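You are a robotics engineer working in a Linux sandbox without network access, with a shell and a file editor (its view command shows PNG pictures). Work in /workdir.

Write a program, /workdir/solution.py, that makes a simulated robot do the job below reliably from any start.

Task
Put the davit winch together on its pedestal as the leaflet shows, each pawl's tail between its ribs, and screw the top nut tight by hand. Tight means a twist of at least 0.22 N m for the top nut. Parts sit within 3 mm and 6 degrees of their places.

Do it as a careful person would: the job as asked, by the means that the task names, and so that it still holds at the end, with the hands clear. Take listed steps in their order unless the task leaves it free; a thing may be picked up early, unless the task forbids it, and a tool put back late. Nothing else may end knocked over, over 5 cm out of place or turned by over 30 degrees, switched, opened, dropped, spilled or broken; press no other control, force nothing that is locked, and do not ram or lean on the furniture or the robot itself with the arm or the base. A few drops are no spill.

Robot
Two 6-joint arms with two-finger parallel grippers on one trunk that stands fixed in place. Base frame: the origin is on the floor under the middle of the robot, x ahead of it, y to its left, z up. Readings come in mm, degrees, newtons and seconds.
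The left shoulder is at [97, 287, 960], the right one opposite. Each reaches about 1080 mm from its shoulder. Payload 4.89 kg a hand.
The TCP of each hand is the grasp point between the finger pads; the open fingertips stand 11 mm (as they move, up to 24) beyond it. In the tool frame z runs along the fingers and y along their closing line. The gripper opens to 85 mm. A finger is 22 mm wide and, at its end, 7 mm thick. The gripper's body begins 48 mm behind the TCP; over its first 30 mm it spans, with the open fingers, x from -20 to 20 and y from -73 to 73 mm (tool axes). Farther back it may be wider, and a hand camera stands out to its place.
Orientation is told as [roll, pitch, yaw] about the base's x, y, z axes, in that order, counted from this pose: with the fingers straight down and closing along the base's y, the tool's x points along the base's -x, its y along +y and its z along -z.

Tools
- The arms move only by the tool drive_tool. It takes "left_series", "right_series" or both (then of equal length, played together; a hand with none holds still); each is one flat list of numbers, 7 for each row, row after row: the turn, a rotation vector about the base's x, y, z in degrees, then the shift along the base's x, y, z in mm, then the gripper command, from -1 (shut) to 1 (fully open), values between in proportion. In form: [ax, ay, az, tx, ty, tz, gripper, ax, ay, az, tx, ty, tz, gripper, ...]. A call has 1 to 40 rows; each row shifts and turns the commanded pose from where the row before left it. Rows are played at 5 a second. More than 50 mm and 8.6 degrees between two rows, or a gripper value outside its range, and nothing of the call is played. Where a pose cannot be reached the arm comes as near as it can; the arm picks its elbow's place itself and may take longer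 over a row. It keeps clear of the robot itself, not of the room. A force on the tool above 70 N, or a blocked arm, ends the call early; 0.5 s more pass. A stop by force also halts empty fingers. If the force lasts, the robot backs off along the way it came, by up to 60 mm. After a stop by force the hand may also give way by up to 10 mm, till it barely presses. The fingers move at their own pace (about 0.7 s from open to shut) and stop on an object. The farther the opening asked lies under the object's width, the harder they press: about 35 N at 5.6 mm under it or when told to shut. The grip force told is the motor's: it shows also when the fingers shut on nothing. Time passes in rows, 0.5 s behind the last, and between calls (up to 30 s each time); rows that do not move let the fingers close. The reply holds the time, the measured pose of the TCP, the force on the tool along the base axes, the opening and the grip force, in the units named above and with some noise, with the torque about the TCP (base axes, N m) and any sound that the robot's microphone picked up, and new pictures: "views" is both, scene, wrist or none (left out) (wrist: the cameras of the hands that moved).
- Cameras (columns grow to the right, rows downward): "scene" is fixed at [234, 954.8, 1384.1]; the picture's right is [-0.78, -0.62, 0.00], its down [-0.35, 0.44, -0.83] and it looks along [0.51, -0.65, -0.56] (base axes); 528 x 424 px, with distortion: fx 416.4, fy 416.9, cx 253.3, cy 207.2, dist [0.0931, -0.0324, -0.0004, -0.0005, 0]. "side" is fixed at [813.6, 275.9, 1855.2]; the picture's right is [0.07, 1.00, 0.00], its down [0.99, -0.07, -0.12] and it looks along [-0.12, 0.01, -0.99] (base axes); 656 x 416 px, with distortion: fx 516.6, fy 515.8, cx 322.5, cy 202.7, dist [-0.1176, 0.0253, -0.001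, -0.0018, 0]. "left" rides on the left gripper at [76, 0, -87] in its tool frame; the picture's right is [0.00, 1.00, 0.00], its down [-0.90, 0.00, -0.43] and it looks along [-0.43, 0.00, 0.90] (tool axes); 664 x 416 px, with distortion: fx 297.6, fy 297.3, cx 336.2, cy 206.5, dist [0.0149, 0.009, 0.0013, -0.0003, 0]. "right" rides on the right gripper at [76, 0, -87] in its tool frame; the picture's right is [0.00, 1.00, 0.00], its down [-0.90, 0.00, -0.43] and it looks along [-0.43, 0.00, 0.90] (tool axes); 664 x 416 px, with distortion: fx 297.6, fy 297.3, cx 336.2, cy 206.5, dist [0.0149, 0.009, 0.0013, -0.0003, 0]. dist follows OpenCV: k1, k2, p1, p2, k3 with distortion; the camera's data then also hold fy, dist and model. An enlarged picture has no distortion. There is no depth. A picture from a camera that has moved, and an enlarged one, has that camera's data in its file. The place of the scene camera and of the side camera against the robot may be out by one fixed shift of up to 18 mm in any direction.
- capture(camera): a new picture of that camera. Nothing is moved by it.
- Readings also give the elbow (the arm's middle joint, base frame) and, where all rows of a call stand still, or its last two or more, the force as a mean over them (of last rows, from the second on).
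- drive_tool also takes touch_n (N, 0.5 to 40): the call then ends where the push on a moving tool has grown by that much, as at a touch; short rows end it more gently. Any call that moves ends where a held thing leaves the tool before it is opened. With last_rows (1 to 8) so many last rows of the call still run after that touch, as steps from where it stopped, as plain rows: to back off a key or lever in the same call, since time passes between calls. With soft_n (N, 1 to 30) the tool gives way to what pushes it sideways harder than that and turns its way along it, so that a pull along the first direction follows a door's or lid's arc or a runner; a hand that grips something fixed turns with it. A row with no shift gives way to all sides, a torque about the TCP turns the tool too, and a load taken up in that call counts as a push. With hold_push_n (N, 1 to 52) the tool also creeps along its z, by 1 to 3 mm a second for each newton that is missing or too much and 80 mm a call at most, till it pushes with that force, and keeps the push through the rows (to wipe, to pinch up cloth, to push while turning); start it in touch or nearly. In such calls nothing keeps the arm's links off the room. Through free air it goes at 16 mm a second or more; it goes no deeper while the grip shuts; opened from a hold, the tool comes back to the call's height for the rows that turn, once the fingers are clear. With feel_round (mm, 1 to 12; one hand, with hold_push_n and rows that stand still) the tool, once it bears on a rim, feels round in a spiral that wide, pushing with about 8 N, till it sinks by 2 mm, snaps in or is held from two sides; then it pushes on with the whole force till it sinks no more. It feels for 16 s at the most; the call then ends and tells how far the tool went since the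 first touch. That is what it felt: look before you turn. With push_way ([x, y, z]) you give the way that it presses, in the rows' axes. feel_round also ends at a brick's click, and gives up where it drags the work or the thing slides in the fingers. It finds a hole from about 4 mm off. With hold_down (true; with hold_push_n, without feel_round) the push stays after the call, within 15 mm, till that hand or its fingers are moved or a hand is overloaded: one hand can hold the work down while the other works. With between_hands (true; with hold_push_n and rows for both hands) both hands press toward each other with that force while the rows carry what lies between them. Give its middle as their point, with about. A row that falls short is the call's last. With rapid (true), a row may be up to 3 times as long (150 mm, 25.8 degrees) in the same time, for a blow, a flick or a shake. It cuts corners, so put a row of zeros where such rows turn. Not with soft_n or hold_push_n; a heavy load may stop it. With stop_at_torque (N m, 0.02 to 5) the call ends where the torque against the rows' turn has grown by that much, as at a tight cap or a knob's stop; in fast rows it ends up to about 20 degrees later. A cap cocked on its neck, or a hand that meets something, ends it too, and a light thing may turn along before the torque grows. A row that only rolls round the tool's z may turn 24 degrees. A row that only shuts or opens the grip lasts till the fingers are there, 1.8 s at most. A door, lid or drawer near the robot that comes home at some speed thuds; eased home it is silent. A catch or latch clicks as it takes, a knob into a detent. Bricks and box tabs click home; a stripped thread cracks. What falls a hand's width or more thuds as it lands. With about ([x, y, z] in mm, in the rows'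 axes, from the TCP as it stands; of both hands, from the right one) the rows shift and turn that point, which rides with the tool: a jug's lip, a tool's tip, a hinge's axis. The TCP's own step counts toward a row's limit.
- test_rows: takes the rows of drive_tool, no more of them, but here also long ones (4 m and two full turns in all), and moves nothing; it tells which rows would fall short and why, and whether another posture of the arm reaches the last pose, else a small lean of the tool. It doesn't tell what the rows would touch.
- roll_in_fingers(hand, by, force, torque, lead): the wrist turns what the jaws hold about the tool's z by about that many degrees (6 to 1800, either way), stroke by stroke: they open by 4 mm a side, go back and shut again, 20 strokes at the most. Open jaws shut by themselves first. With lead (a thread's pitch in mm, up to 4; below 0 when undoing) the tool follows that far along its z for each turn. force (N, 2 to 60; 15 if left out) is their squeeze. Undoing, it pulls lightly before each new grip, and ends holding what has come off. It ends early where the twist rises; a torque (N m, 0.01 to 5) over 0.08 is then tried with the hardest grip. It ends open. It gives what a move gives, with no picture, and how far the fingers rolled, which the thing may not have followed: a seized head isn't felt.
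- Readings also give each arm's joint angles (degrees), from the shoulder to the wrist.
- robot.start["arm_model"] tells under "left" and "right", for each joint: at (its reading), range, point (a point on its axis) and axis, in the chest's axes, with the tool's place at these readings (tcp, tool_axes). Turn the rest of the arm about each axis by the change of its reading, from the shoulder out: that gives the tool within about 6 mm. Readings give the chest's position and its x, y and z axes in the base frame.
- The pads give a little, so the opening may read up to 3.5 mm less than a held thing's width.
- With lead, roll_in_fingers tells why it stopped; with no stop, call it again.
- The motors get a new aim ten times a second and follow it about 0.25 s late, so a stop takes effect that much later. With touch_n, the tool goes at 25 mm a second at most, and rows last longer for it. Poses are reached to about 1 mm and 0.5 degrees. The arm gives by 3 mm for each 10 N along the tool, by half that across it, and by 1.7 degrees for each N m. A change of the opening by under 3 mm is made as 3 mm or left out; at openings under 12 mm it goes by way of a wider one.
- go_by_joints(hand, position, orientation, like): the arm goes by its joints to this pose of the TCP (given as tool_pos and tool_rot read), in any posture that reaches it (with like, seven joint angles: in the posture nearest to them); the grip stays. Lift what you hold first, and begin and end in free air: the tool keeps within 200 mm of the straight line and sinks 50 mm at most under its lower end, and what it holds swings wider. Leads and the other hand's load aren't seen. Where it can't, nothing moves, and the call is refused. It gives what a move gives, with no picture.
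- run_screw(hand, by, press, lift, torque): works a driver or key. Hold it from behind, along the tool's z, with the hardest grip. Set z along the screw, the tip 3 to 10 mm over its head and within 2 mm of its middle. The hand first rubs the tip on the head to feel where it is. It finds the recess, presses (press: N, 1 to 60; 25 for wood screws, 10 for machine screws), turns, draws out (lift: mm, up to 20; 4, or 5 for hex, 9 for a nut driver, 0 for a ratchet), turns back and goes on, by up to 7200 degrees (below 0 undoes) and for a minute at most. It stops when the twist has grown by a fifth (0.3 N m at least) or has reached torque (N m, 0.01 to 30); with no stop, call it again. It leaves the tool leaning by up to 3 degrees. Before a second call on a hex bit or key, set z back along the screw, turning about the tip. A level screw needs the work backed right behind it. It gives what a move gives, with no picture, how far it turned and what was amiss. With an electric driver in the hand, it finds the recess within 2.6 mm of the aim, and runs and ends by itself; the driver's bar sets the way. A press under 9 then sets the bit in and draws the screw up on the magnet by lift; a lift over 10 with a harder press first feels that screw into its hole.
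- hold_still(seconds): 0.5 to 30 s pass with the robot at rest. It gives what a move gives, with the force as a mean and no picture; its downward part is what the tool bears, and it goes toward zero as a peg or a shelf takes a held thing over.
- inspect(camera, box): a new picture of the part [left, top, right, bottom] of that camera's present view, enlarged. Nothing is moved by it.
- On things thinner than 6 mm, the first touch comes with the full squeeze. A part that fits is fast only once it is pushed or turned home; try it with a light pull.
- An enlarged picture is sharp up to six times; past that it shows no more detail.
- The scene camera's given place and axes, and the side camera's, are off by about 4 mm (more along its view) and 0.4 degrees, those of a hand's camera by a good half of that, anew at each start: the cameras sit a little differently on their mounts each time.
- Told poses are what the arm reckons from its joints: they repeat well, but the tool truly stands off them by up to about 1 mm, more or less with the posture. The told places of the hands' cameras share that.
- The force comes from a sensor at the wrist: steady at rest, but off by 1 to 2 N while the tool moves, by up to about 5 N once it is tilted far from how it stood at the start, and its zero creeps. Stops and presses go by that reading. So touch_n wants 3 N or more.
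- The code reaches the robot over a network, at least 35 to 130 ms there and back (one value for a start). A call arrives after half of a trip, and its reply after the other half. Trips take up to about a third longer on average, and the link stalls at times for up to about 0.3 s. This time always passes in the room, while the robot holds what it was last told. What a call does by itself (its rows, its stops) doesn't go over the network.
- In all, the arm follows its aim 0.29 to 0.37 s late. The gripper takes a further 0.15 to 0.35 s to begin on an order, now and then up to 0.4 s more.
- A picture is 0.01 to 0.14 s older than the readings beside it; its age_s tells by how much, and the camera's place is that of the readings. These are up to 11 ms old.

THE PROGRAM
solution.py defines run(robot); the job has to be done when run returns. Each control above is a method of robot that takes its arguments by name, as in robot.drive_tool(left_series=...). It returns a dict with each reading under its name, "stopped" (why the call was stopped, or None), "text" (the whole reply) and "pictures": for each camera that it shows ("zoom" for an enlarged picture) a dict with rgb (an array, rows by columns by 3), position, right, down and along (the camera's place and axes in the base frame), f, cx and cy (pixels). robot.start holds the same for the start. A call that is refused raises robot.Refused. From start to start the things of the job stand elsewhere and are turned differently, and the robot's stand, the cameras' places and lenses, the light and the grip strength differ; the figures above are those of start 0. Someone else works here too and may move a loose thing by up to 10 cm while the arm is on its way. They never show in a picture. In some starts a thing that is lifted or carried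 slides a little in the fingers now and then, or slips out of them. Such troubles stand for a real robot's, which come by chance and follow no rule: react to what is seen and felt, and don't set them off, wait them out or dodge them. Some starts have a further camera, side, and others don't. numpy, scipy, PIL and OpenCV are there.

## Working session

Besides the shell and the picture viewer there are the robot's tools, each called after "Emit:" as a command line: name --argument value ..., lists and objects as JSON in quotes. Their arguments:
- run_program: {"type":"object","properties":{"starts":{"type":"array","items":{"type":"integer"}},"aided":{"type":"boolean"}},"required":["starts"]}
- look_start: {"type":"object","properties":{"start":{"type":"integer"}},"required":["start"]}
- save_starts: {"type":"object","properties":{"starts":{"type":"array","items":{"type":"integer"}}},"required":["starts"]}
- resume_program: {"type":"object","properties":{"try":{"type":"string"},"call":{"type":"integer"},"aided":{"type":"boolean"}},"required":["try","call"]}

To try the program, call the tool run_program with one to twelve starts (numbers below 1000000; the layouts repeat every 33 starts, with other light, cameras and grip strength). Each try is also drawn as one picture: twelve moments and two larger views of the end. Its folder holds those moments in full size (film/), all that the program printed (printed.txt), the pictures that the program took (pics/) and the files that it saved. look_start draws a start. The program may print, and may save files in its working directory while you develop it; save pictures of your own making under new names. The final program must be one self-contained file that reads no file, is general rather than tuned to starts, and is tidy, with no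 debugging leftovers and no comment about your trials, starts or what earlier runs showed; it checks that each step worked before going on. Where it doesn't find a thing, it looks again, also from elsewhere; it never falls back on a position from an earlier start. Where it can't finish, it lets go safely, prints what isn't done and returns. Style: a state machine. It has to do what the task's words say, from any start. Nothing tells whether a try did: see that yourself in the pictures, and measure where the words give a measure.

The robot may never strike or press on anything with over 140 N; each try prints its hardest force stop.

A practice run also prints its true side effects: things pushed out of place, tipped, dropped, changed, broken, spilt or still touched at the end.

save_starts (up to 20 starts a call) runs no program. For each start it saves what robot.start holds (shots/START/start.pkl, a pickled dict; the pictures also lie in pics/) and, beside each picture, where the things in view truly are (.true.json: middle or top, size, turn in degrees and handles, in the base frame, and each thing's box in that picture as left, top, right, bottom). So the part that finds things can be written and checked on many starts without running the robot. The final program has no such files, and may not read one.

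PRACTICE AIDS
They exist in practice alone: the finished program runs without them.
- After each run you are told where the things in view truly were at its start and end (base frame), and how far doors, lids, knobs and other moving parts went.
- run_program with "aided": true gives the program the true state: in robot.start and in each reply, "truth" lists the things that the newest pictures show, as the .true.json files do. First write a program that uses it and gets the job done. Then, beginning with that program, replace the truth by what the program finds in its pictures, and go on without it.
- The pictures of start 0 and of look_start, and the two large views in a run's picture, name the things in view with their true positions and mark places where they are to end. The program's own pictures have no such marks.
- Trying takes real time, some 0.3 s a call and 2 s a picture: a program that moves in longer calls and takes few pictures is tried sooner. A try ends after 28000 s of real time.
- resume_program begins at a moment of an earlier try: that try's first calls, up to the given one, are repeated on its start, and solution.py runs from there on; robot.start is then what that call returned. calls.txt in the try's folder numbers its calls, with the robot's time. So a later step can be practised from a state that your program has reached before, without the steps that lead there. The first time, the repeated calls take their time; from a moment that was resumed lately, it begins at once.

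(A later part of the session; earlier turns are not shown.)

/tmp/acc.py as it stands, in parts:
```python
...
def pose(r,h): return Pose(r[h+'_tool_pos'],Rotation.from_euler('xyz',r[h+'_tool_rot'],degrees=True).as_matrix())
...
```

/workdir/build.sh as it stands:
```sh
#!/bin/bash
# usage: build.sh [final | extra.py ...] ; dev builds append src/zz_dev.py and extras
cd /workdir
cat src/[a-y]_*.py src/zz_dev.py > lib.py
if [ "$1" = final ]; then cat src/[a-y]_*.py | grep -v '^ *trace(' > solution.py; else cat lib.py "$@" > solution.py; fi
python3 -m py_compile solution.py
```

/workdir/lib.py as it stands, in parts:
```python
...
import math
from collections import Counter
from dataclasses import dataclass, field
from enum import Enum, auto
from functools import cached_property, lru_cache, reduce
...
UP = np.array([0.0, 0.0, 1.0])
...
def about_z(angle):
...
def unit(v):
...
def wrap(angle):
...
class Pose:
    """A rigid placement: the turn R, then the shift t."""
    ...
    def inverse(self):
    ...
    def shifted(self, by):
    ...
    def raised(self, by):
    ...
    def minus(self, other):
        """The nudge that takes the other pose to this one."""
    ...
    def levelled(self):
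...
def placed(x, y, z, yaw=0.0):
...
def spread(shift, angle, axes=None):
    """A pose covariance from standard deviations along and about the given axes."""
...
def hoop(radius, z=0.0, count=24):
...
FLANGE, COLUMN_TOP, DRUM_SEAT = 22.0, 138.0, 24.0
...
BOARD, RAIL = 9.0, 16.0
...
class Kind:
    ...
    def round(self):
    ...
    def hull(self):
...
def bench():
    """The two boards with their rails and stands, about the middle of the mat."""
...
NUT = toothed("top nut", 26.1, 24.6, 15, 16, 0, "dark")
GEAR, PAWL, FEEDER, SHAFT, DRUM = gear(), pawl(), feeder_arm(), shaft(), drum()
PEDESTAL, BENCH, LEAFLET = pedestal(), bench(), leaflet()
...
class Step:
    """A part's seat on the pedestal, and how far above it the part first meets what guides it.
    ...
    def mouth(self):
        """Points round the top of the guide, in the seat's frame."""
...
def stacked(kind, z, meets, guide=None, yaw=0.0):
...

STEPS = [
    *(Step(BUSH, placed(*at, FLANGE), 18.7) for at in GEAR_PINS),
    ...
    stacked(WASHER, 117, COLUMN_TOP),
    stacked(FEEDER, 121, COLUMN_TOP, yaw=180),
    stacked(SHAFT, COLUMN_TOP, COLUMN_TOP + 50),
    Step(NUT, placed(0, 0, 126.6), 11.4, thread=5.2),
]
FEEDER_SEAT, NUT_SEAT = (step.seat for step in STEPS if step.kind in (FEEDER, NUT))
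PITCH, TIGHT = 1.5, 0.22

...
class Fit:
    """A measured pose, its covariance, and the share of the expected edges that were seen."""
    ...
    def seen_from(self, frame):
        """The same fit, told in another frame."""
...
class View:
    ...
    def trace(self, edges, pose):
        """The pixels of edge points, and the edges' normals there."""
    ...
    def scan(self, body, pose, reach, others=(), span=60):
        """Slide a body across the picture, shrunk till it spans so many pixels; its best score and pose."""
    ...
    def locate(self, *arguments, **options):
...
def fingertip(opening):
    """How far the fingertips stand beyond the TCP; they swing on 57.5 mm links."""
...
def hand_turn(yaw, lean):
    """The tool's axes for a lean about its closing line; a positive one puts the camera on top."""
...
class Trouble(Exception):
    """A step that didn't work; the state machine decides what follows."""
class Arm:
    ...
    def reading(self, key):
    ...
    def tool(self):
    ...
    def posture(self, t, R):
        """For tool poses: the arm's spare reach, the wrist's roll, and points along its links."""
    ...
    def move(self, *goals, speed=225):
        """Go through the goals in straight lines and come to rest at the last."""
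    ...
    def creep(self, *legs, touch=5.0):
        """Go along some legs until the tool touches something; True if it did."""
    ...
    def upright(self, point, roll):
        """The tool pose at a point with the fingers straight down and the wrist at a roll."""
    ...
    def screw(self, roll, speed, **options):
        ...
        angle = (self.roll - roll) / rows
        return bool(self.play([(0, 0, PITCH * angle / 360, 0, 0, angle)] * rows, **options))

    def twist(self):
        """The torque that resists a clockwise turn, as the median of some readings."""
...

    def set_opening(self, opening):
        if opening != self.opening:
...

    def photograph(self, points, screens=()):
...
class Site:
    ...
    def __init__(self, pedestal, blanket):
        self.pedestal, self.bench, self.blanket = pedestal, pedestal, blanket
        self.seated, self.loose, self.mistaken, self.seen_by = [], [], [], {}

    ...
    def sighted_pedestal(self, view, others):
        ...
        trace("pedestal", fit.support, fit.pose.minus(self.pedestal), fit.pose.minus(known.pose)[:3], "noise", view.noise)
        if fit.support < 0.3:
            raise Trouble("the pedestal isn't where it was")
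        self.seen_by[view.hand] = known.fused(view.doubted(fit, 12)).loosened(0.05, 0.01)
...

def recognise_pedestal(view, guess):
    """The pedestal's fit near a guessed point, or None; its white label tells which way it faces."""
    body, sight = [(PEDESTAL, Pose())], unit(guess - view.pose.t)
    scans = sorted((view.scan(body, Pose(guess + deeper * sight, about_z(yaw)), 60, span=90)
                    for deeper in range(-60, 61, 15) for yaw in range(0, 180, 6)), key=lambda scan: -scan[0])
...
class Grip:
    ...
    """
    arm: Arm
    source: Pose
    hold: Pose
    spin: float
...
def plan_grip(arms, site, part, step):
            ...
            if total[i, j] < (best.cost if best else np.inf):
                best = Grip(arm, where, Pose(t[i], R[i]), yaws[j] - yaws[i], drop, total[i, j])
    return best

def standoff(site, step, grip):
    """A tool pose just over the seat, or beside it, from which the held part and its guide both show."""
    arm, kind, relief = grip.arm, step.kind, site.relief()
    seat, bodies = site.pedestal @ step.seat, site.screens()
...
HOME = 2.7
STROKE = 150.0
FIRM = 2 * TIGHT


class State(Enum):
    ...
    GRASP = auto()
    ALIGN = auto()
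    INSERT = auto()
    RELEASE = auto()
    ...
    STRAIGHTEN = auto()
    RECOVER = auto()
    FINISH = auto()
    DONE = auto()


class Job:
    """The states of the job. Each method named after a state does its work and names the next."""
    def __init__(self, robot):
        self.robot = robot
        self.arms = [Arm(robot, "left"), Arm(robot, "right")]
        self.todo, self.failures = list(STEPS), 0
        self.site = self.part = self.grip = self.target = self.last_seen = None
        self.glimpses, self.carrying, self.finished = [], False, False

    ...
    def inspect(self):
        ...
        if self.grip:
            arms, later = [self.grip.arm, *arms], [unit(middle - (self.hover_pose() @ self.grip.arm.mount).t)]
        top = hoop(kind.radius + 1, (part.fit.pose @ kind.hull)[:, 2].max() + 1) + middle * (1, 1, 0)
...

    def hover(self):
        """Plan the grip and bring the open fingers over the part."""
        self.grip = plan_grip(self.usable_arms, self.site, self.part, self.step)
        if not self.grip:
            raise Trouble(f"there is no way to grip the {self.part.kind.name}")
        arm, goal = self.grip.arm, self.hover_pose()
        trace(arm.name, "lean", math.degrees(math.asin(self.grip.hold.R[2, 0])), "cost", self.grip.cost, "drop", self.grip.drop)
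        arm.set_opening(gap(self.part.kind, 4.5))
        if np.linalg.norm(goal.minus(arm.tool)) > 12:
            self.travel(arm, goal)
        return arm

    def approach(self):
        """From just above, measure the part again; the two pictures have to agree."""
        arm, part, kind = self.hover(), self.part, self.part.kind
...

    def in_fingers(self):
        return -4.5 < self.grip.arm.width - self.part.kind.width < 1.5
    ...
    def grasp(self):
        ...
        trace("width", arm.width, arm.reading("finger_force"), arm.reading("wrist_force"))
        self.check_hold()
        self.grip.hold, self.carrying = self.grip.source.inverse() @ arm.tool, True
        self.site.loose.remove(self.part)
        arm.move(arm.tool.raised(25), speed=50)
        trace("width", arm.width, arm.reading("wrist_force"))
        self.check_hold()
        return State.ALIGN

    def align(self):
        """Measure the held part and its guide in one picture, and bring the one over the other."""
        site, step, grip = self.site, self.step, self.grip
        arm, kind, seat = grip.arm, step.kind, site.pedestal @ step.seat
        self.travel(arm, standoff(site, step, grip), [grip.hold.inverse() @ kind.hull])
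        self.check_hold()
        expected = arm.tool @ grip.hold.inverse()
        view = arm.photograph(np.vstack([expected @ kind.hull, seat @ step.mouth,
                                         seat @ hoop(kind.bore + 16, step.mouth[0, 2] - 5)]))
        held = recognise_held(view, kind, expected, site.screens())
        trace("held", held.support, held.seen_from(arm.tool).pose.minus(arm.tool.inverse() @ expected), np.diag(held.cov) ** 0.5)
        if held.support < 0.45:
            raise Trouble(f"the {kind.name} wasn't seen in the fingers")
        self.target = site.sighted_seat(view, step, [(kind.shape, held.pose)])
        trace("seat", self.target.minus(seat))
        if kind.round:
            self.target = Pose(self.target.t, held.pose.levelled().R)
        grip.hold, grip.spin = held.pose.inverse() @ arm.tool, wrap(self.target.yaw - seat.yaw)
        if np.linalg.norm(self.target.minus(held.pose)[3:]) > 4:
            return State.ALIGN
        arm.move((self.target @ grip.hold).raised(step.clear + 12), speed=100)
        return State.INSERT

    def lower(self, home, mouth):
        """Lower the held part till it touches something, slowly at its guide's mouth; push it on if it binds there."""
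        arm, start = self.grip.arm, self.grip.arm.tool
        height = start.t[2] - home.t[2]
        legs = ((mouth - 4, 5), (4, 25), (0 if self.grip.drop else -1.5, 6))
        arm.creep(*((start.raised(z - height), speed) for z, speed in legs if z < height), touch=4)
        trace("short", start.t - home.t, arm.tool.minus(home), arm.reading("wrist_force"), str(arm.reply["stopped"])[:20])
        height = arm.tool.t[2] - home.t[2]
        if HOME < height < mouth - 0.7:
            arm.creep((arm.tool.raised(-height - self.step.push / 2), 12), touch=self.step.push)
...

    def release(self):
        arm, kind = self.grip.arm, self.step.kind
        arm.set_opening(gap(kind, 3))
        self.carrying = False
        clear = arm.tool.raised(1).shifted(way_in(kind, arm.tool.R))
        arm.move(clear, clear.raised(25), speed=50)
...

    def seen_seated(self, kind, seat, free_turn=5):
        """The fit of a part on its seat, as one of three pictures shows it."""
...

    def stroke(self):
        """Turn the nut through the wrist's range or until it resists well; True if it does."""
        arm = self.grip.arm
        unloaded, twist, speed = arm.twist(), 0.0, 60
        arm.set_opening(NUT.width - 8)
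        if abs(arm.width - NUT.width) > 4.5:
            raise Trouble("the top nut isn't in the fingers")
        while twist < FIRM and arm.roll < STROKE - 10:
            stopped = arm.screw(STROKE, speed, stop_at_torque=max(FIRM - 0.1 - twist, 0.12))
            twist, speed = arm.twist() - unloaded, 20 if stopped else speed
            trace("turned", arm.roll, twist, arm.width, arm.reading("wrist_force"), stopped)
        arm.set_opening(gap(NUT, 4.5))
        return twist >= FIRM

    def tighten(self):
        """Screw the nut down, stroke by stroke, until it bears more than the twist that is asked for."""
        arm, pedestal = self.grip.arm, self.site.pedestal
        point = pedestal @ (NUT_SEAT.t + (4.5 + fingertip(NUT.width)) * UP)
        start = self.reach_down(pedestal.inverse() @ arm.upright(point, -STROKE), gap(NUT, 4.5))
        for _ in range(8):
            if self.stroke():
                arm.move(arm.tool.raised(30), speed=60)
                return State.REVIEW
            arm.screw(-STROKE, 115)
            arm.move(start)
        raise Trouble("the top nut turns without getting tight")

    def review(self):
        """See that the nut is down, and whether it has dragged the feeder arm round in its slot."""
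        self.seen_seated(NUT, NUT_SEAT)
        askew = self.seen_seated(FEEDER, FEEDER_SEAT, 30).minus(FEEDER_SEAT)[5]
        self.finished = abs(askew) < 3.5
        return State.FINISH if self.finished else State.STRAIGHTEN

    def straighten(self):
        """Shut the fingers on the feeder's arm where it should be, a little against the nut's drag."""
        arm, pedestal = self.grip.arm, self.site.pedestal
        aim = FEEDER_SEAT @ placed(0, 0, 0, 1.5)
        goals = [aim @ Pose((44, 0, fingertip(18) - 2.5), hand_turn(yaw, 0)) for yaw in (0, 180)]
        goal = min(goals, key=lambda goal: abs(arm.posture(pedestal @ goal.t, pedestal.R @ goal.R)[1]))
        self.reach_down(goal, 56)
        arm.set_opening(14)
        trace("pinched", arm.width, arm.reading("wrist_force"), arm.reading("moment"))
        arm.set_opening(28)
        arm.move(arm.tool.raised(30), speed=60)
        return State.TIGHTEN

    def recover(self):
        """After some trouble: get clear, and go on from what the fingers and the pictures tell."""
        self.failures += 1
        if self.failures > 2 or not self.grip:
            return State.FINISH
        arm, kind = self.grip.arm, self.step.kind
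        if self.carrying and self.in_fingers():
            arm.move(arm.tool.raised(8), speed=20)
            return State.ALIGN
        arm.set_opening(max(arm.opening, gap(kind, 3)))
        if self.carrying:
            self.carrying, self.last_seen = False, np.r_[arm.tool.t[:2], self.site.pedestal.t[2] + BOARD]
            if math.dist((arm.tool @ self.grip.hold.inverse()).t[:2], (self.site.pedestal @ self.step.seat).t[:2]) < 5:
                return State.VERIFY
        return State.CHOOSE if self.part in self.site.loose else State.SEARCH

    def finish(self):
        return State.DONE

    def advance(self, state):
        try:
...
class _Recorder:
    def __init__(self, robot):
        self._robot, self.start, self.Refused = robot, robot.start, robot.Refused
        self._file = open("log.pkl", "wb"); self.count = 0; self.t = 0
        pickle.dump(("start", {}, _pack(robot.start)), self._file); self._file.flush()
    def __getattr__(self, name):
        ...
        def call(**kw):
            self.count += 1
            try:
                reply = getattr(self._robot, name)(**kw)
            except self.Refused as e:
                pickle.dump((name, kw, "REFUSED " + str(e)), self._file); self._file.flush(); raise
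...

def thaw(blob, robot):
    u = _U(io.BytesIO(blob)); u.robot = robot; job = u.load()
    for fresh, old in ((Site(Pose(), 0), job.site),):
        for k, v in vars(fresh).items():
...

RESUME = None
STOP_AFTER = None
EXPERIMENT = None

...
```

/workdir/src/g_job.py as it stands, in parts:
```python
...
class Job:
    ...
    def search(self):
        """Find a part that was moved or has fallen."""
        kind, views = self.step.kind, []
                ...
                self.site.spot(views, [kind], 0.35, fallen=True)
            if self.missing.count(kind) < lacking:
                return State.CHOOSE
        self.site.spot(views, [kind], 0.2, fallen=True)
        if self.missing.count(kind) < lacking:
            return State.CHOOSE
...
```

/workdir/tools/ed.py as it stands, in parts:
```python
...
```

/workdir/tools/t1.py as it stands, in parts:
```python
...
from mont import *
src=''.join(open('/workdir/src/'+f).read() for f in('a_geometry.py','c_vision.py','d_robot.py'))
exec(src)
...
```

```bash
cd /workdir && wc -l runs/031_start1/trace.txt && head -60 runs/031_start1/trace.txt | cut -c1-170; echo ...; grep -n "^\[" runs/031_start1/trace.txt | head -40
```

```text
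1303 runs/031_start1/trace.txt
[384] t0 VERIFY top nut
      pedestal 0.90 [-0.17 -0.1   0.01  0.05 -0.08  0.  ] [-0.07  0.03 -0.32] noise 1.66
      sits 1.01 [-0.06  0.11 -0.42  0.1   0.06  1.4 ]
[386] t846 CHOOSE 
[386] t846 TIGHTEN 
      pedestal 0.86 [ 0.08 -0.08  0.19  0.02 -0.05 -0.03] [ 0.2   0.04 -0.11] noise 1.82
      twist (0.00 0.00 0.01)
      twist (0.01 0.02 0.01)
      turned 150.25 0.01 52.00 (-0.10 0.50 -3.40) False
      twist (0.00 0.00 0.00)
      twist (-0.04 0.00 0.01)
      turned 149.56 0.00 52.00 (2.30 0.90 2.00) False
      twist (-0.01 0.00 -0.01)
      twist (-0.01 0.00 -0.01)
      turned 150.24 0.00 52.00 (-0.20 0.70 -1.30) False
      twist (-0.01 0.00 -0.01)
      twist (-0.06 -0.04 -0.03)
      turned 71.85 -0.03 52.00 (0.70 0.90 0.30) True
      twist (-0.05 -0.02 0.00)
      turned 73.26 -0.01 52.00 (0.40 0.40 -0.60) True
      twist (-0.05 -0.04 -0.01)
      turned 74.25 -0.03 52.00 (1.80 0.20 -0.10) True
      twist (-0.05 0.00 0.00)
      turned 75.74 0.01 51.60 (-1.30 0.20 1.90) True
      twist (-0.04 -0.01 0.02)
      turned 76.27 0.00 51.60 (-1.10 0.60 1.40) True
      twist (0.03 0.09 0.11)
      turned 76.67 0.10 50.90 (-0.40 0.60 1.10) True
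      twist (-0.02 0.00 0.08)
      turned 77.08 0.01 50.40 (0.10 0.70 -0.60) True
      twist (-0.05 -0.05 -0.03)
      turned 77.56 -0.04 50.40 (2.50 0.00 -0.20) True
      twist (-0.07 -0.03 -0.05)
      turned 77.96 -0.04 50.40 (3.60 0.20 -0.60) True
      twist (-0.08 -0.03 -0.03)
      turned 78.30 -0.02 50.40 (2.60 0.10 0.20) True
      twist (-0.06 -0.03 0.01)
      turned 78.70 -0.02 49.90 (-1.70 1.70 1.70) True
      twist (-0.06 -0.06 -0.02)
      turned 79.20 -0.05 49.90 (-1.00 1.40 1.00) True
      twist (-0.07 -0.02 0.00)
      turned 79.90 -0.01 49.90 (-1.80 1.00 0.50) True
      twist (-0.09 -0.05 -0.01)
      turned 80.20 -0.04 49.90 (-2.70 1.40 1.40) True
      twist (-0.08 -0.04 -0.02)
      turned 80.63 -0.03 49.90 (-1.30 1.20 2.00) True
      twist (-0.09 -0.03 -0.03)
      turned 81.24 -0.02 49.90 (3.30 0.10 -0.40) True
      twist (-0.04 -0.04 -0.03)
      turned 81.64 -0.03 49.90 (0.10 0.40 0.60) True
      twist (-0.08 -0.07 -0.04)
      turned 82.03 -0.06 49.90 (1.50 0.30 0.00) True
      twist (-0.25 -0.19 -0.19)
      turned 82.77 -0.18 49.90 (2.90 0.70 -0.60) True
      twist (-0.24 -0.24 -0.20)
      turned 83.97 -0.23 50.40 (2.90 1.00 -0.30) True
      twist (-0.26 -0.19 -0.22)
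      turned 85.26 -0.21 50.40 (-1.90 1.50 1.60) True
      twist (-0.29 -0.23 -0.18)
      turned 86.46 -0.22 50.40 (-0.40 1.10 -0.70) True
...
1:[384] t0 VERIFY top nut
4:[386] t846 CHOOSE 
5:[386] t846 TIGHTEN 
1285:[2966] t3492 RECOVER 
```

```bash
cd /workdir && grep "turned" runs/031_start1/trace.txt | awk 'NR<60 && NR>24 || NR%25==0' | cut -c1-90; tail -32 runs/031_start1/trace.txt | head -16 | cut -c1-120; python3 - <<'EOF'
import sys; sys.path.insert(0,'/workdir/tools')
import pickle
f=open('/workdir/runs/031_start1/log.pkl','rb'); L=[]
for i in range(120):
    L.append(pickle.load(f))
for i,(n,k,r) in enumerate(L):
    if n=='drive_tool' and 'stop_at_torque' in k and 45<i<75: print(i,len(k['left_series'])//7,k['stop_at_torque'],r['t'],r['left_moment'],r['stopped'])
EOF
```

```text
      turned 86.46 -0.22 50.40 (-0.40 1.10 -0.70) True
      turned 87.56 -0.22 50.40 (0.00 0.70 -0.10) True
      turned 88.89 -0.25 50.40 (-2.00 0.90 1.90) True
      turned 90.39 -0.32 50.40 (-1.00 0.50 0.00) True
      turned 92.29 -0.35 50.40 (1.30 -0.60 -0.10) True
      turned 94.41 -0.33 50.40 (-1.30 0.40 0.40) True
      turned 96.20 -0.29 50.40 (0.20 0.40 1.90) True
      turned 97.40 -0.30 50.40 (-0.20 -0.30 0.50) True
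      turned 99.04 -0.27 49.90 (0.10 0.20 -0.30) True
      turned 100.12 -0.18 50.40 (-1.40 0.90 1.30) True
      turned 100.93 -0.14 50.40 (-0.30 1.40 1.80) True
      turned 101.42 -0.16 50.40 (-0.40 0.30 -0.20) True
      turned 101.86 -0.09 50.40 (-0.20 1.10 -0.20) True
      turned 102.24 -0.05 50.40 (4.20 0.60 0.30) True
      turned 102.54 -0.03 50.40 (1.20 0.10 0.10) True
      turned 102.62 -0.05 50.40 (-1.70 1.00 1.90) True
      turned 102.72 0.09 50.40 (-0.70 0.80 1.50) True
      turned 102.83 0.00 50.40 (-2.50 1.90 1.80) True
      turned 102.93 -0.03 50.40 (-0.90 1.40 -0.70) True
      turned 103.03 0.00 50.40 (-2.20 0.60 1.70) True
      turned 103.24 -0.01 50.40 (-0.10 0.30 -0.30) True
      turned 103.44 0.05 50.40 (3.40 -0.20 0.20) True
      turned 103.52 0.09 50.40 (-1.80 1.80 2.50) True
      turned 103.41 -0.03 50.40 (0.80 0.30 0.00) True
      turned 103.72 -0.02 50.40 (2.30 0.80 -0.50) True
      turned 104.12 -0.01 50.40 (0.70 0.80 -0.40) True
      turned 104.51 -0.03 50.40 (-1.60 0.30 0.80) True
      turned 105.02 -0.03 50.40 (2.80 0.90 -0.30) True
      turned 105.21 0.00 50.40 (1.20 0.20 -0.50) True
      turned 105.72 -0.06 50.40 (-1.00 2.10 0.80) True
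      turned 106.22 -0.09 50.40 (1.70 0.30 -0.60) True
      turned 106.61 -0.02 50.40 (1.70 0.40 -0.60) True
      turned 107.10 -0.20 50.40 (1.10 1.00 -0.40) True
      turned 107.79 -0.16 50.40 (1.90 -0.20 -0.30) True
      turned 108.61 -0.06 50.40 (2.10 -0.70 -1.00) True
      turned 119.37 -0.21 50.40 (1.40 1.40 -0.10) True
      turned 120.94 -0.01 50.90 (0.30 1.30 0.30) True
      turned 120.96 0.01 50.40 (-1.20 1.70 2.50) True
      turned 121.10 0.06 50.40 (1.50 0.30 0.50) True
      turned 121.47 0.04 50.90 (1.20 1.10 0.20) True
      turned 121.69 0.02 50.90 (1.60 1.20 -0.30) True
      turned 121.51 0.07 50.40 (-0.40 1.50 0.60) True
      turned 121.61 0.06 50.40 (1.50 1.80 -0.10) True
      turned 121.72 0.06 50.40 (2.10 0.30 0.00) True
      turned 121.88 0.00 50.40 (-0.50 1.20 0.50) True
      turned 121.89 0.03 50.40 (1.00 0.20 0.80) True
      turned 122.02 0.06 50.40 (-0.40 0.90 0.40) True
      turned 122.00 0.04 50.40 (1.10 0.20 0.00) True
      turned 122.24 0.08 50.40 (-0.20 0.50 0.70) True
      turned 122.38 0.01 50.40 (0.20 0.00 0.70) True
      turned 122.45 0.03 50.40 (1.80 0.30 0.00) True
      turned 122.43 0.05 50.40 (-0.10 0.70 1.00) True
      turned 122.64 0.05 50.40 (0.50 0.90 0.00) True
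      turned 122.68 0.05 50.40 (-0.40 1.10 1.00) True
      turned 123.23 0.12 50.90 (0.90 1.00 0.10) True
      turned 123.43 0.09 50.90 (0.40 0.70 0.10) True
      turned 123.77 0.05 50.90 (-0.40 1.10 -0.10) True
      turned 124.40 0.07 50.90 (1.80 0.80 -0.50) True
      turned 125.43 0.03 50.90 (-1.50 1.80 1.00) True
      twist (-0.20 0.03 -0.02)
      turned 125.56 -0.01 50.40 (0.20 3.70 0.60) True
      twist (-0.21 -0.15 -0.09)
      turned 125.85 -0.14 50.40 (4.20 2.30 -0.50) True
      twist (-0.27 -0.17 -0.22)
      turned 127.34 -0.21 49.60 (6.90 3.80 0.00) True
      twist (-0.04 0.00 0.01)
      turned 139.02 0.01 47.20 (5.20 0.40 -0.40) True
      twist (0.01 0.04 0.04)
      turned 141.88 0.05 46.80 (1.30 1.00 -0.40) True
      twist (0.00 0.00 -0.01)
!! TIGHTEN: the top nut isn't in the fingers
[2966] t3492 RECOVER 
!! Traceback (most recent call last):
  File "solution.py", line 1968, in run
48 20 0.37 937.3 [-0.13, 0.25, -0.4] stopped in row 3 (left hand): the torque grew by the amount asked; the commanded pose is now the measured one
52 20 0.35 941.3 [-0.16, -0.03, -0.38] stopped in row 3 (left hand): the torque grew by the amount asked; the commanded pose is now the measured one
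56 19 0.37 945.5 [-0.03, 0.13, -0.35] stopped in row 3 (left hand): the torque grew by the amount asked; the commanded pose is now the measured one
60 19 0.32999999999999996 949.5 [-0.08, 0.08, -0.23] stopped in row 2 (left hand): the torque grew by the amount asked; the commanded pose is now the measured one
64 19 0.33999999999999997 953.6 [-0.05, 0.01, -0.04] stopped in row 3 (left hand): the torque grew by the amount asked; the commanded pose is now the measured one
68 19 0.24 957.6 [-0.11, 0.14, -0.12] stopped in row 2 (left hand): the torque grew by the amount asked; the commanded pose is now the measured one
72 19 0.32999999999999996 961.6 [-0.12, 0.01, -0.54] stopped in row 3 (left hand): the torque grew by the amount asked; the commanded pose is now the measured one
```

View /workdir/runs/031_start1/film.png

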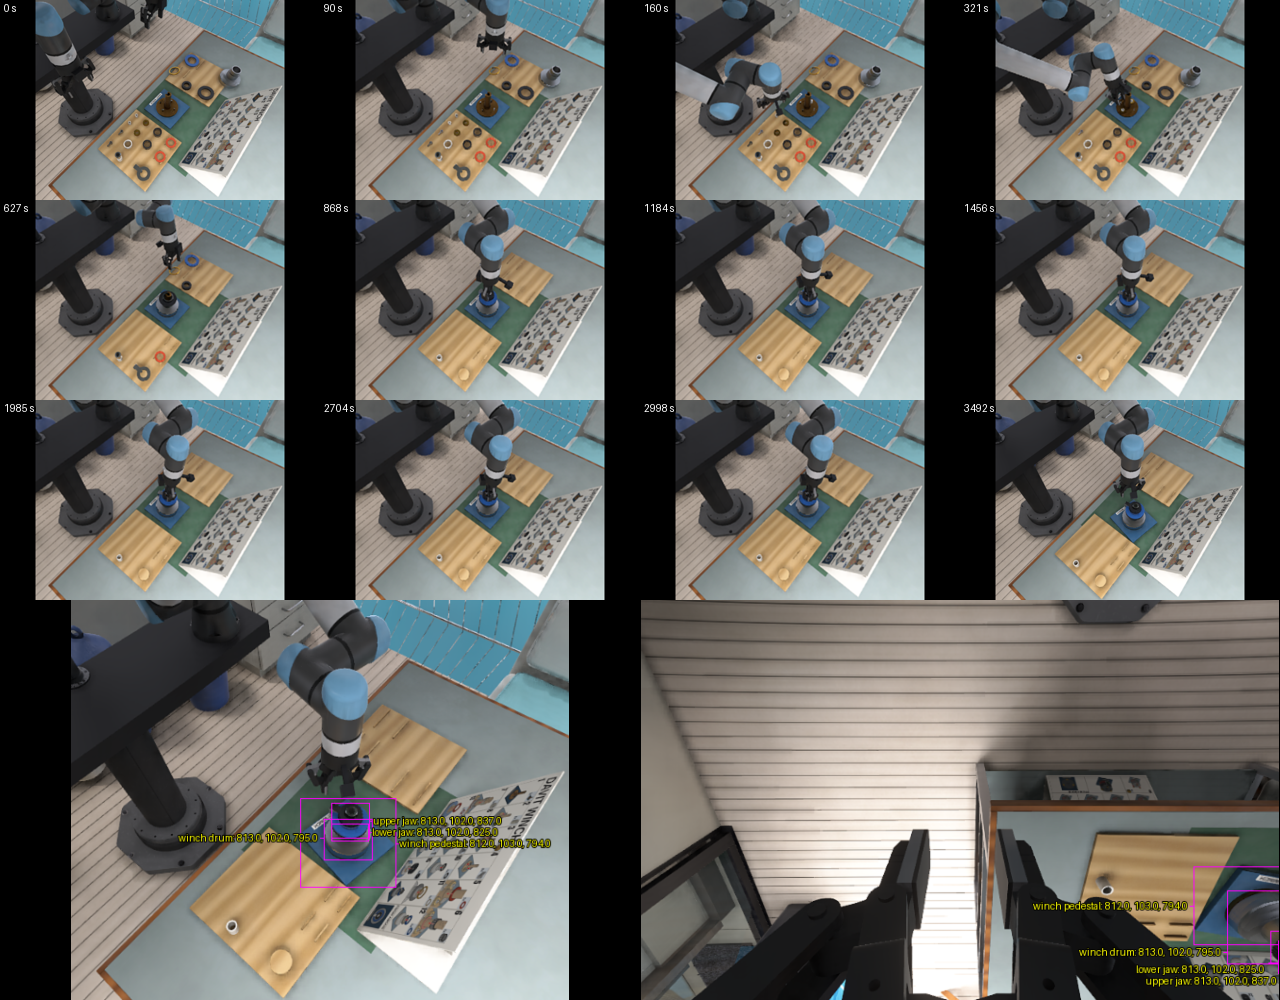

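```bash
cd /workdir && grep -c SOUND runs/031_start1/trace.txt
cat > /tmp/e2.py <<'EOF'
import sys; sys.path.insert(0,'/workdir/tools')
from ed import *
# watchdog
sub('zz_dev.py','''            self.count += 1
            try:''','''            self.count += 1
            if _time.time() - self.began > LIMIT:
                raise RuntimeError("watchdog")
            try:''')
sub('zz_dev.py','''self.count = 0; self.t = 0''','''self.count = 0; self.t = 0; self.began = _time.time()''')
sub('zz_dev.py','''RESUME = None
''','''RESUME = None
LIMIT = 3300
''')
sub('zz_dev.py','''    for fresh, old in ((Site(Pose(), 0), job.site),):''','''    if job.grip and not hasattr(job.grip, "step"):
        job.grip.step = job.todo[0] if job.todo else STEPS[-1]
    for fresh, old in ((Site(Pose(), 0), job.site), (Job(robot, job.arms), job)):''')
sub('zz_dev.py','''Job(robot, job.arms), job)''','''_blank(), job)''')
sub('zz_dev.py','''def thaw(blob, robot):''','''def _blank():
    global Arm
    real, Arm = Arm, lambda *a: None
    try:
        return Job(None)
    finally:
        Arm = real


def thaw(blob, robot):''')

sub('b_parts.py','''    stacked(FEEDER, 121, COLUMN_TOP, yaw=180),''','''    stacked(FEEDER, 121, COLUMN_TOP, yaw=180 + DRAG),''')
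sub('b_parts.py','''FEEDER_SEAT, NUT_SEAT = (step.seat for step in STEPS if step.kind in (FEEDER, NUT))
PITCH, TIGHT = 1.5, 0.22''','')
sub('b_parts.py','''    Step(NUT, placed(0, 0, 126.6), 11.4, thread=5.2),
]
''','''    Step(NUT, NUT_SEAT, 11.4, thread=5.2),
]''')
sub('b_parts.py','''STEPS = [''','''# The nut drags the feeder arm along in its slot, so the arm is set that much the other way.
DRAG = 7.0
FEEDER_SEAT, NUT_SEAT = placed(0, 0, 121, 180), placed(0, 0, 126.6)
PITCH, TIGHT = 1.5, 0.22

STEPS = [''')

between('d_robot.py','''    def twist(self):''','''    def set_opening(''','')
sub('d_robot.py','''[(0, 0, PITCH * angle / 360, 0, 0, angle)] * rows, **options))''','''[(0, 0, PITCH * angle / 360, 0, 0, angle)] * rows + [np.zeros(6)], **options))''')

sub('e_site.py','''        self.seated, self.loose, self.mistaken, self.seen_by = [], [], [], {}''','''        self.seated, self.loose, self.mistaken, self.seen_by, self.lost = [], [], [], {}, False''')
sub('e_site.py','''        if fit.support < 0.3:
            raise''','''        self.lost = fit.support < 0.3
        if self.lost:
            raise''')
sub('e_site.py','''def recognise_pedestal(view, guess):
    """The pedestal's fit near a guessed point, or None; its white label tells which way it faces."""
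    body, sight = [(PEDESTAL, Pose())], unit(guess - view.pose.t)
    scans = sorted((view.scan(body, Pose(guess + deeper * sight, about_z(yaw)), 60, span=90)''','''def recognise_pedestal(view, site, reach):
    """The pedestal's fit near where the site has it, or None; its white label tells which way it faces."""
    body, guess = site.assembly, site.pedestal.t
    sight = unit(guess - view.pose.t)
    scans = sorted((view.scan(body, Pose(guess + deeper * sight, about_z(yaw)), reach, span=90)''')
sub('g_job.py','recognise_pedestal(view, guess)','recognise_pedestal(view, self.site, 60)')

sub('f_plan.py','''    arm: Arm
    source: Pose''','''    arm: Arm
    step: Step
    source: Pose''')
sub('f_plan.py','Grip(arm, where,','Grip(arm, step, where,')
sub('f_plan.py','''def standoff(site, step, grip):''','''def open_places(site, part):
    """A few poses on the boards with room all round for a part, those near the pedestal first."""
    relief, found = site.relief(but=part), []
    grid = site.bench @ np.array([(x, side * y, BOARD) for x in range(-100, 101, 10)
                                  for y in range(160, 341, 10) for side in (1, -1)], float)
    grid = grid[np.argsort(np.linalg.norm(grid - site.pedestal.t, axis=1))]
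    for room in (40, 25, 12):
        for point in grid[relief.over(grid, round(part.kind.extent) + room) > -1]:
            if all(np.linalg.norm(point - other) > 90 for other in found):
                found.append(point)
    return [Pose(point - part.kind.hull[:, 2].min() * UP, site.bench.R) for point in found[:4]]


def plan_relay(arms, site, part, step):
    """A grip that sets a part down on a board so that another grip can seat it, or None."""
    kind = part.kind
    for place, yaw in itertools.product(open_places(site, part), (0,) if kind.round else range(0, 360, 45)):
        rest = place @ placed(0, 0, 0, yaw)
        onward = plan_grip(arms, site, Part(kind, Fit(rest, None)), step)
        grip = onward and onward.cost < 3 and plan_grip(arms, site, part, Step(kind, site.pedestal.inverse() @ rest, 0))
        if grip:
            return grip
    return None


def standoff(site, step, grip):''')

sub('g_job.py','''STROKE = 150.0
FIRM = 2 * TIGHT
''','''STROKE = 150.0
PATIENCE = 7
''')
sub('g_job.py','''    ALIGN = auto()
''','''    RELAY = auto()
    ALIGN = auto()
''')
sub('g_job.py','''    RECOVER = auto()
''','''    RECOVER = auto()
    RELOCATE = auto()
''')
sub('g_job.py','''        self.glimpses, self.carrying, self.finished = [], False, False''','''        self.arm, self.glimpses, self.failed_in = self.arms[0], [], None
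        self.carrying = self.snug = self.finished = False''')
between('g_job.py','''    def hover(self):''','''    def approach(self):''','''    def hover(self):
        """Plan the grip and bring the open fingers over the part."""
        task = self.usable_arms, self.site, self.part, self.step
        self.grip = plan_grip(*task) or plan_relay(*task)
        if not self.grip:
            raise Trouble(f"there is no way to grip the {self.part.kind.name}")
        self.arm, goal = self.grip.arm, self.hover_pose()
        trace(self.arm.name, "lean", math.degrees(math.asin(self.grip.hold.R[2, 0])), "cost", self.grip.cost, "drop", self.grip.drop, "relay" * (self.grip.step is not self.step))
        self.arm.set_opening(gap(self.part.kind, 4.5))
        if np.linalg.norm(goal.minus(self.arm.tool)) > 12:
            self.travel(self.arm, goal)
        return self.arm

''')
sub('g_job.py','''        self.check_hold()
        return State.ALIGN

    def align(self):''','''        self.check_hold()
        return State.ALIGN if self.grip.step is self.step else State.RELAY

    def carry(self, goal, points):
        """Bring the held part to a tool pose, and see there how it lies in the fingers; the picture and the part's pose."""
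        arm, kind, grip = self.arm, self.part.kind, self.grip
        self.travel(arm, goal, [grip.hold.inverse() @ kind.hull])
        self.check_hold()
        expected = arm.tool @ grip.hold.inverse()
        view = arm.photograph(np.vstack([expected @ kind.hull, points]))
        held = recognise_held(view, kind, expected, self.site.screens())
        trace("held", held.support, held.seen_from(arm.tool).pose.minus(arm.tool.inverse() @ expected), np.diag(held.cov) ** 0.5)
        if held.support < 0.45:
            raise Trouble(f"the {kind.name} wasn't seen in the fingers")
        grip.hold = held.pose.inverse() @ arm.tool
        return view, held.pose

    def let_go(self):
        arm, kind = self.arm, self.part.kind
        arm.set_opening(gap(kind, 3))
        self.carrying = False
        clear = arm.tool.raised(1).shifted(way_in(kind, arm.tool.R))
        arm.move(clear, clear.raised(25), speed=50)

    def put_down(self, rest):
        """Set the held part down at a pose on the bench, by touch."""
        arm, grip, kind = self.arm, self.grip, self.part.kind
        self.travel(arm, (rest @ grip.hold).raised(30), [grip.hold.inverse() @ kind.hull])
        arm.creep(((rest @ grip.hold).raised(8), 25), ((rest @ grip.hold).raised(-2), 8), touch=4)
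        self.let_go()
        self.site.loose.append(Part(kind, Fit(rest, spread(6, 15)), rest.tilt > 45))

    def relay(self):
        """No grip suits both the part's place and its seat: stand it on a board, to be gripped anew."""
        grip = self.grip
        rest = self.site.pedestal @ grip.step.seat @ placed(0, 0, 0, grip.spin)
        self.carry((rest @ grip.hold).raised(35), rest @ hoop(self.part.kind.radius))
        self.put_down(rest)
        self.failures += 1
        return State.CHOOSE

    def align(self):''')
between('g_job.py','''        self.travel(arm, standoff(site, step, grip)''','''        arm.move((self.target @ grip.hold)''','''        guide = seat @ np.vstack([step.mouth, hoop(kind.bore + 16, step.mouth[0, 2] - 5)])
        view, held = self.carry(standoff(site, step, grip), guide)
        self.target = site.sighted_seat(view, step, [(kind.shape, held)])
        trace("seat", self.target.minus(seat))
        if kind.round:
            self.target = Pose(self.target.t, held.levelled().R)
        grip.spin = wrap(self.target.yaw - seat.yaw)
        if np.linalg.norm(self.target.minus(held)[3:]) > 4:
            raise Trouble(f"the {kind.name} has swung in the fingers")
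''')
between('g_job.py','''    def release(self):''','''    def seen_seated(''','''    def release(self):
        self.let_go()
        return State.VERIFY

''')
between('g_job.py','''    def stroke(self):''','''    def review(self):''','''    def stroke(self):
        """Turn the nut through the wrist's range: briskly until it is snug, then by steps. The twists felt at these."""
        arm, twists = self.arm, []
        unloaded = arm.reading("moment")[2]
        arm.set_opening(NUT.width - 8)
        if abs(arm.width - NUT.width) > 4.5:
            raise Trouble("the top nut isn't in the fingers")
        if not self.snug:
            arm.screw(STROKE, 60, stop_at_torque=0.2)
            trace("brisk", arm.roll, arm.width, arm.reading("wrist_force"), arm.reading("moment"), str(arm.reply["stopped"])[:50])
        for roll in np.arange(arm.roll + 6, STROKE, 6):
            arm.screw(roll, 40)
            twists.append(arm.reading("moment")[2] - unloaded)
            self.snug = max(twists[-6:]) > 0.1
            trace("turned", arm.roll, twists[-1], arm.width, arm.reading("wrist_force"))
            if is_firm(twists):
                break
        arm.set_opening(gap(NUT, 4.5))
        return twists

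    def tighten(self):
        """Screw the nut down, stroke by stroke, until it bears well over the twist that is asked for."""
        arm, pedestal = self.arm, self.site.pedestal
        point = pedestal @ (NUT_SEAT.t + (4.5 + fingertip(NUT.width)) * UP)
        start = self.reach_down(pedestal.inverse() @ arm.upright(point, -STROKE), gap(NUT, 4.5))
        for _ in range(7):
            if is_firm(self.stroke()):
                arm.move(arm.tool.raised(30), speed=60)
                return State.REVIEW
            arm.screw(-STROKE, 115)
            arm.move(start)
        raise Trouble("the top nut turns without getting tight")

''')
sub('g_job.py','''class Job:''','''def is_firm(twists):
    """Whether the nut is tight beyond doubt. The feeder arm's friction adds to the twist that is felt."""
    tight = [twist for twist in twists if twist > TIGHT + 0.1]
    return len(tight) >= 8 or len(tight) >= 2 and twists[-1] > TIGHT + 0.25


class Job:''')
between('g_job.py','''    def review(self):''',None,'''    def review(self):
        """See that the nut is down, and where it has left the feeder arm."""
        self.seen_seated(NUT, NUT_SEAT)
        askew = self.seen_seated(FEEDER, FEEDER_SEAT, 30).minus(FEEDER_SEAT)[5]
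        self.finished = abs(askew) < 4
        return State.FINISH if self.finished else State.STRAIGHTEN

    def straighten(self):
        """Shut the fingers on the feeder's arm where it should be, a little against the nut's drag."""
        arm, pedestal = self.arm, self.site.pedestal
        self.failures += 1
        goals = [FEEDER_SEAT @ placed(0, 0, 0, 2) @ Pose((44, 0, fingertip(18) - 2.5), hand_turn(yaw, 0)) for yaw in (0, 180)]
        self.reach_down(min(goals, key=lambda goal: abs(arm.posture(pedestal @ goal.t, pedestal.R @ goal.R)[1])), 56)
        arm.set_opening(14)
        trace("pinched", arm.width, arm.reading("wrist_force"), arm.reading("moment"))
        arm.set_opening(28)
        arm.move(arm.tool.raised(30), speed=60)
        return State.TIGHTEN

    def recover(self):
        """After some trouble: get clear, and go on from what the fingers and the pictures tell."""
        self.failures += 1
        if self.failed_in in (State.FIND_PEDESTAL, State.CALIBRATE, State.SURVEY):
            return State.SURVEY if self.usable_arms and self.failures < 2 else State.FIND_PEDESTAL
        arm, site = self.arm, self.site
        if self.carrying and self.in_fingers():
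            if self.failed_in is State.INSERT:
                arm.move(arm.tool.raised(8), speed=20)
            if self.failures % 4 and self.failed_in is not State.RECOVER:
                return State.ALIGN if self.grip.step is self.step else State.RELAY
            self.put_down(self.grip.source)
        kind = self.step.kind if self.todo else NUT
        arm.set_opening(max(arm.opening, gap(kind, 3)))
        if self.carrying:
            self.carrying, self.last_seen = False, np.r_[arm.tool.t[:2], site.pedestal.t[2] + BOARD]
            if math.dist((arm.tool @ self.grip.hold.inverse()).t[:2], (site.pedestal @ self.step.seat).t[:2]) < 5:
                return State.VERIFY
        if site.lost:
            return State.RELOCATE
        return State.SEARCH if self.todo and kind in self.missing else State.CHOOSE

    def relocate(self):
        """Find the pedestal again, in case it was shifted."""
        site, middle = self.site, self.site.pedestal.t
        view = self.look(self.nearest_arms(middle), middle + hoop(200, 20), 400, slant(10))
        fit = view and recognise_pedestal(view, site, 110)
        if not fit:
            raise Trouble("the pedestal wasn't found again")
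        prior = Fit(placed(*fit.pose.t[:2], middle[2], fit.pose.yaw), spread((5, 5, 0.1), (0.02, 0.02, 2)))
        site.pedestal, site.seen_by, site.lost = view.locate(site.assembly, prior, 8, span=120).pose, {}, False
        return State.VERIFY if self.failed_in is State.VERIFY else State.CHOOSE

    def finish(self):
        """Put down what is held, take the hands away, and tell what isn't done."""
        with suppress(Trouble, self.robot.Refused):
            if self.carrying:
                self.put_down(self.grip.source)
        for arm in self.arms if self.site else ():
            with suppress(Trouble, self.robot.Refused):
                if arm is self.arm and self.part:
                    arm.set_opening(max(arm.opening, gap(self.part.kind, 3)))
                self.park(arm)
        if self.finished:
            print("The winch is together and its top nut is tight.")
        else:
            print("Not done:", ", ".join([f"seat the {step.kind.name}" for step in self.todo]
                                         + ["tighten the top nut with the feeder arm straight"]))
        return State.DONE

    def advance(self, state):
        if self.failures > PATIENCE:
            state = State.FINISH
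        try:
            return getattr(self, state.name.lower())()
        except (Trouble, self.robot.Refused) as trouble:
            print(f"{state.name}: {trouble}")
            self.failed_in = state
            return State.RECOVER


def run(robot):
    job, state = Job(robot), State.FIND_PEDESTAL
    while state is not State.DONE:
        state = job.advance(state)
''')
sub('a_geometry.py','from collections import Counter\n','from collections import Counter\nfrom contextlib import suppress\n')
s=open('/workdir/src/g_job.py').read()
i=s.index('    def in_fingers')
s=s[:i]+s[i:].replace('self.grip.arm','self.arm').replace('grip.arm','self.arm')
open('/workdir/src/g_job.py','w').write(s)
sub('zz_dev.py','''    if job.grip and not hasattr(job.grip, "step"):
''','''    if job.grip and not hasattr(job.grip, "step"):
        job.arm = job.grip.arm
''')
EOF
python3 /tmp/e2.py && ./build.sh && python3 -m pyflakes lib.py 2>/dev/null | head; grep -n "while " src/[a-y]*.py; sed -n '/def align/,/def lower/p' src/g_job.py
```

```text
0
src/c_vision.py:72:    while len(found) < count and score.max() > least:
src/g_job.py:504:    while state is not State.DONE:
    def align(self):
        """Measure the held part and its guide in one picture, and bring the one over the other."""
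        site, step, grip = self.site, self.step, self.grip
        arm, kind, seat = self.arm, step.kind, site.pedestal @ step.seat
        guide = seat @ np.vstack([step.mouth, hoop(kind.bore + 16, step.mouth[0, 2] - 5)])
        view, held = self.carry(standoff(site, step, grip), guide)
        self.target = site.sighted_seat(view, step, [(kind.shape, held)])
        trace("seat", self.target.minus(seat))
        if kind.round:
            self.target = Pose(self.target.t, held.levelled().R)
        grip.spin = wrap(self.target.yaw - seat.yaw)
        if np.linalg.norm(self.target.minus(held)[3:]) > 4:
            raise Trouble(f"the {kind.name} has swung in the fingers")
        arm.move((self.target @ grip.hold).raised(step.clear + 12), speed=100)
        return State.INSERT

    def lower(self, home, mouth):
```

```bash
cd /workdir && cat > /tmp/e3.py <<'EOF'
import sys; sys.path.insert(0,'/workdir/tools')
from ed import *
sub('g_job.py','''        if self.missing.count(kind) < lacking:
            return State.CHOOSE
        raise Trouble(f"the {kind.name} wasn't found")
''','''        return State.CHOOSE if self.missing.count(kind) < lacking else State.VERIFY
''')
sub('g_job.py','''"""Find a part that was moved or has fallen."""''','''"""Find a part that was moved or has fallen. If it is nowhere, it may have dropped onto its seat."""''')
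EOF
python3 /tmp/e3.py; python3 tools/resume.py 026_start1:384 && echo "LIMIT = 1000" >> /tmp/resume.py && ./build.sh /tmp/resume.py
```

```text
(384, 147, 'VERIFY', 17) 843.7
```

Emit:
resume_program --try "026_start1" --call 384

```text
start 1: the program ran to its end; ended at 1090 s after 128 calls; force stops 0; side effects: none; picture: runs/032_start1/film.png
truly, at the start (base frame, mm): winch pedestal middle [748.0, 137.0, 794.0], turned -92.0 degrees; gear bush middle [660.0, 5.0, 742.0], turned -90.0 degrees; winch gear middle [720.0, 5.0, 740.0], turned -90.0 degrees; winch pawl middle [660.0, -107.0, 740.0], turned -90.0 degrees; roller bearing middle [795.0, 0.0, 744.0], turned -90.0 degrees; thrust washer middle [873.0, 0.0, 743.0], turned -90.0 degrees; gear bush middle [660.0, -45.0, 742.0], turned -90.0 degrees; winch gear middle [720.0, -60.0, 740.0], turned -90.0 degrees; winch pawl middle [660.0, -177.0, 740.0], turned -90.0 degrees; roller bearing middle [795.0, -75.0, 744.0], turned -90.0 degrees; thrust washer middle [873.0, -80.0, 743.0], turned -90.0 degrees; bearing spacer middle [725.0, -127.0, 742.0], turned -90.0 degrees; winch drum middle [910.0, 489.0, 779.0], turned -14.0 degrees; lower jaw middle [855.0, 330.0, 745.0], turned -90.0 degrees; stripper ring middle [639.0, 352.0, 739.0], turned -66.0 degrees; upper jaw middle [674.0, 473.0, 743.0], turned -121.0 degrees
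truly, at the end (base frame, mm): winch pedestal middle [748.0, 137.0, 794.0], turned -92.0 degrees; gear bush middle [747.0, 102.0, 755.0], turned -80.0 degrees; winch gear middle [749.0, 171.0, 753.0], turned -53.0 degrees; winch pawl middle [786.0, 136.0, 753.0], turned -92.0 degrees; roller bearing middle [748.0, 136.0, 817.0], turned -81.0 degrees; thrust washer middle [748.0, 137.0, 769.0], turned -106.0 degrees; gear bush middle [749.0, 171.0, 755.0], turned 75.0 degrees; winch gear middle [747.0, 102.0, 754.0], turned -84.0 degrees; winch pawl middle [710.0, 137.0, 753.0], turned 89.0 degrees; roller bearing middle [747.0, 137.0, 781.0], turned -78.0 degrees; thrust washer middle [748.0, 136.0, 843.0], turned -63.0 degrees; bearing spacer middle [748.0, 136.0, 799.0], turned -76.0 degrees; winch drum middle [747.0, 136.0, 795.0], turned -40.0 degrees; lower jaw middle [747.0, 136.0, 825.0], turned -104.0 degrees; stripper ring middle [748.0, 136.0, 831.0], turned -77.0 degrees; upper jaw middle [748.0, 136.0, 837.0], turned -151.0 degrees
The winch is together and its top nut is tight.
real time 858 cpu 7
```

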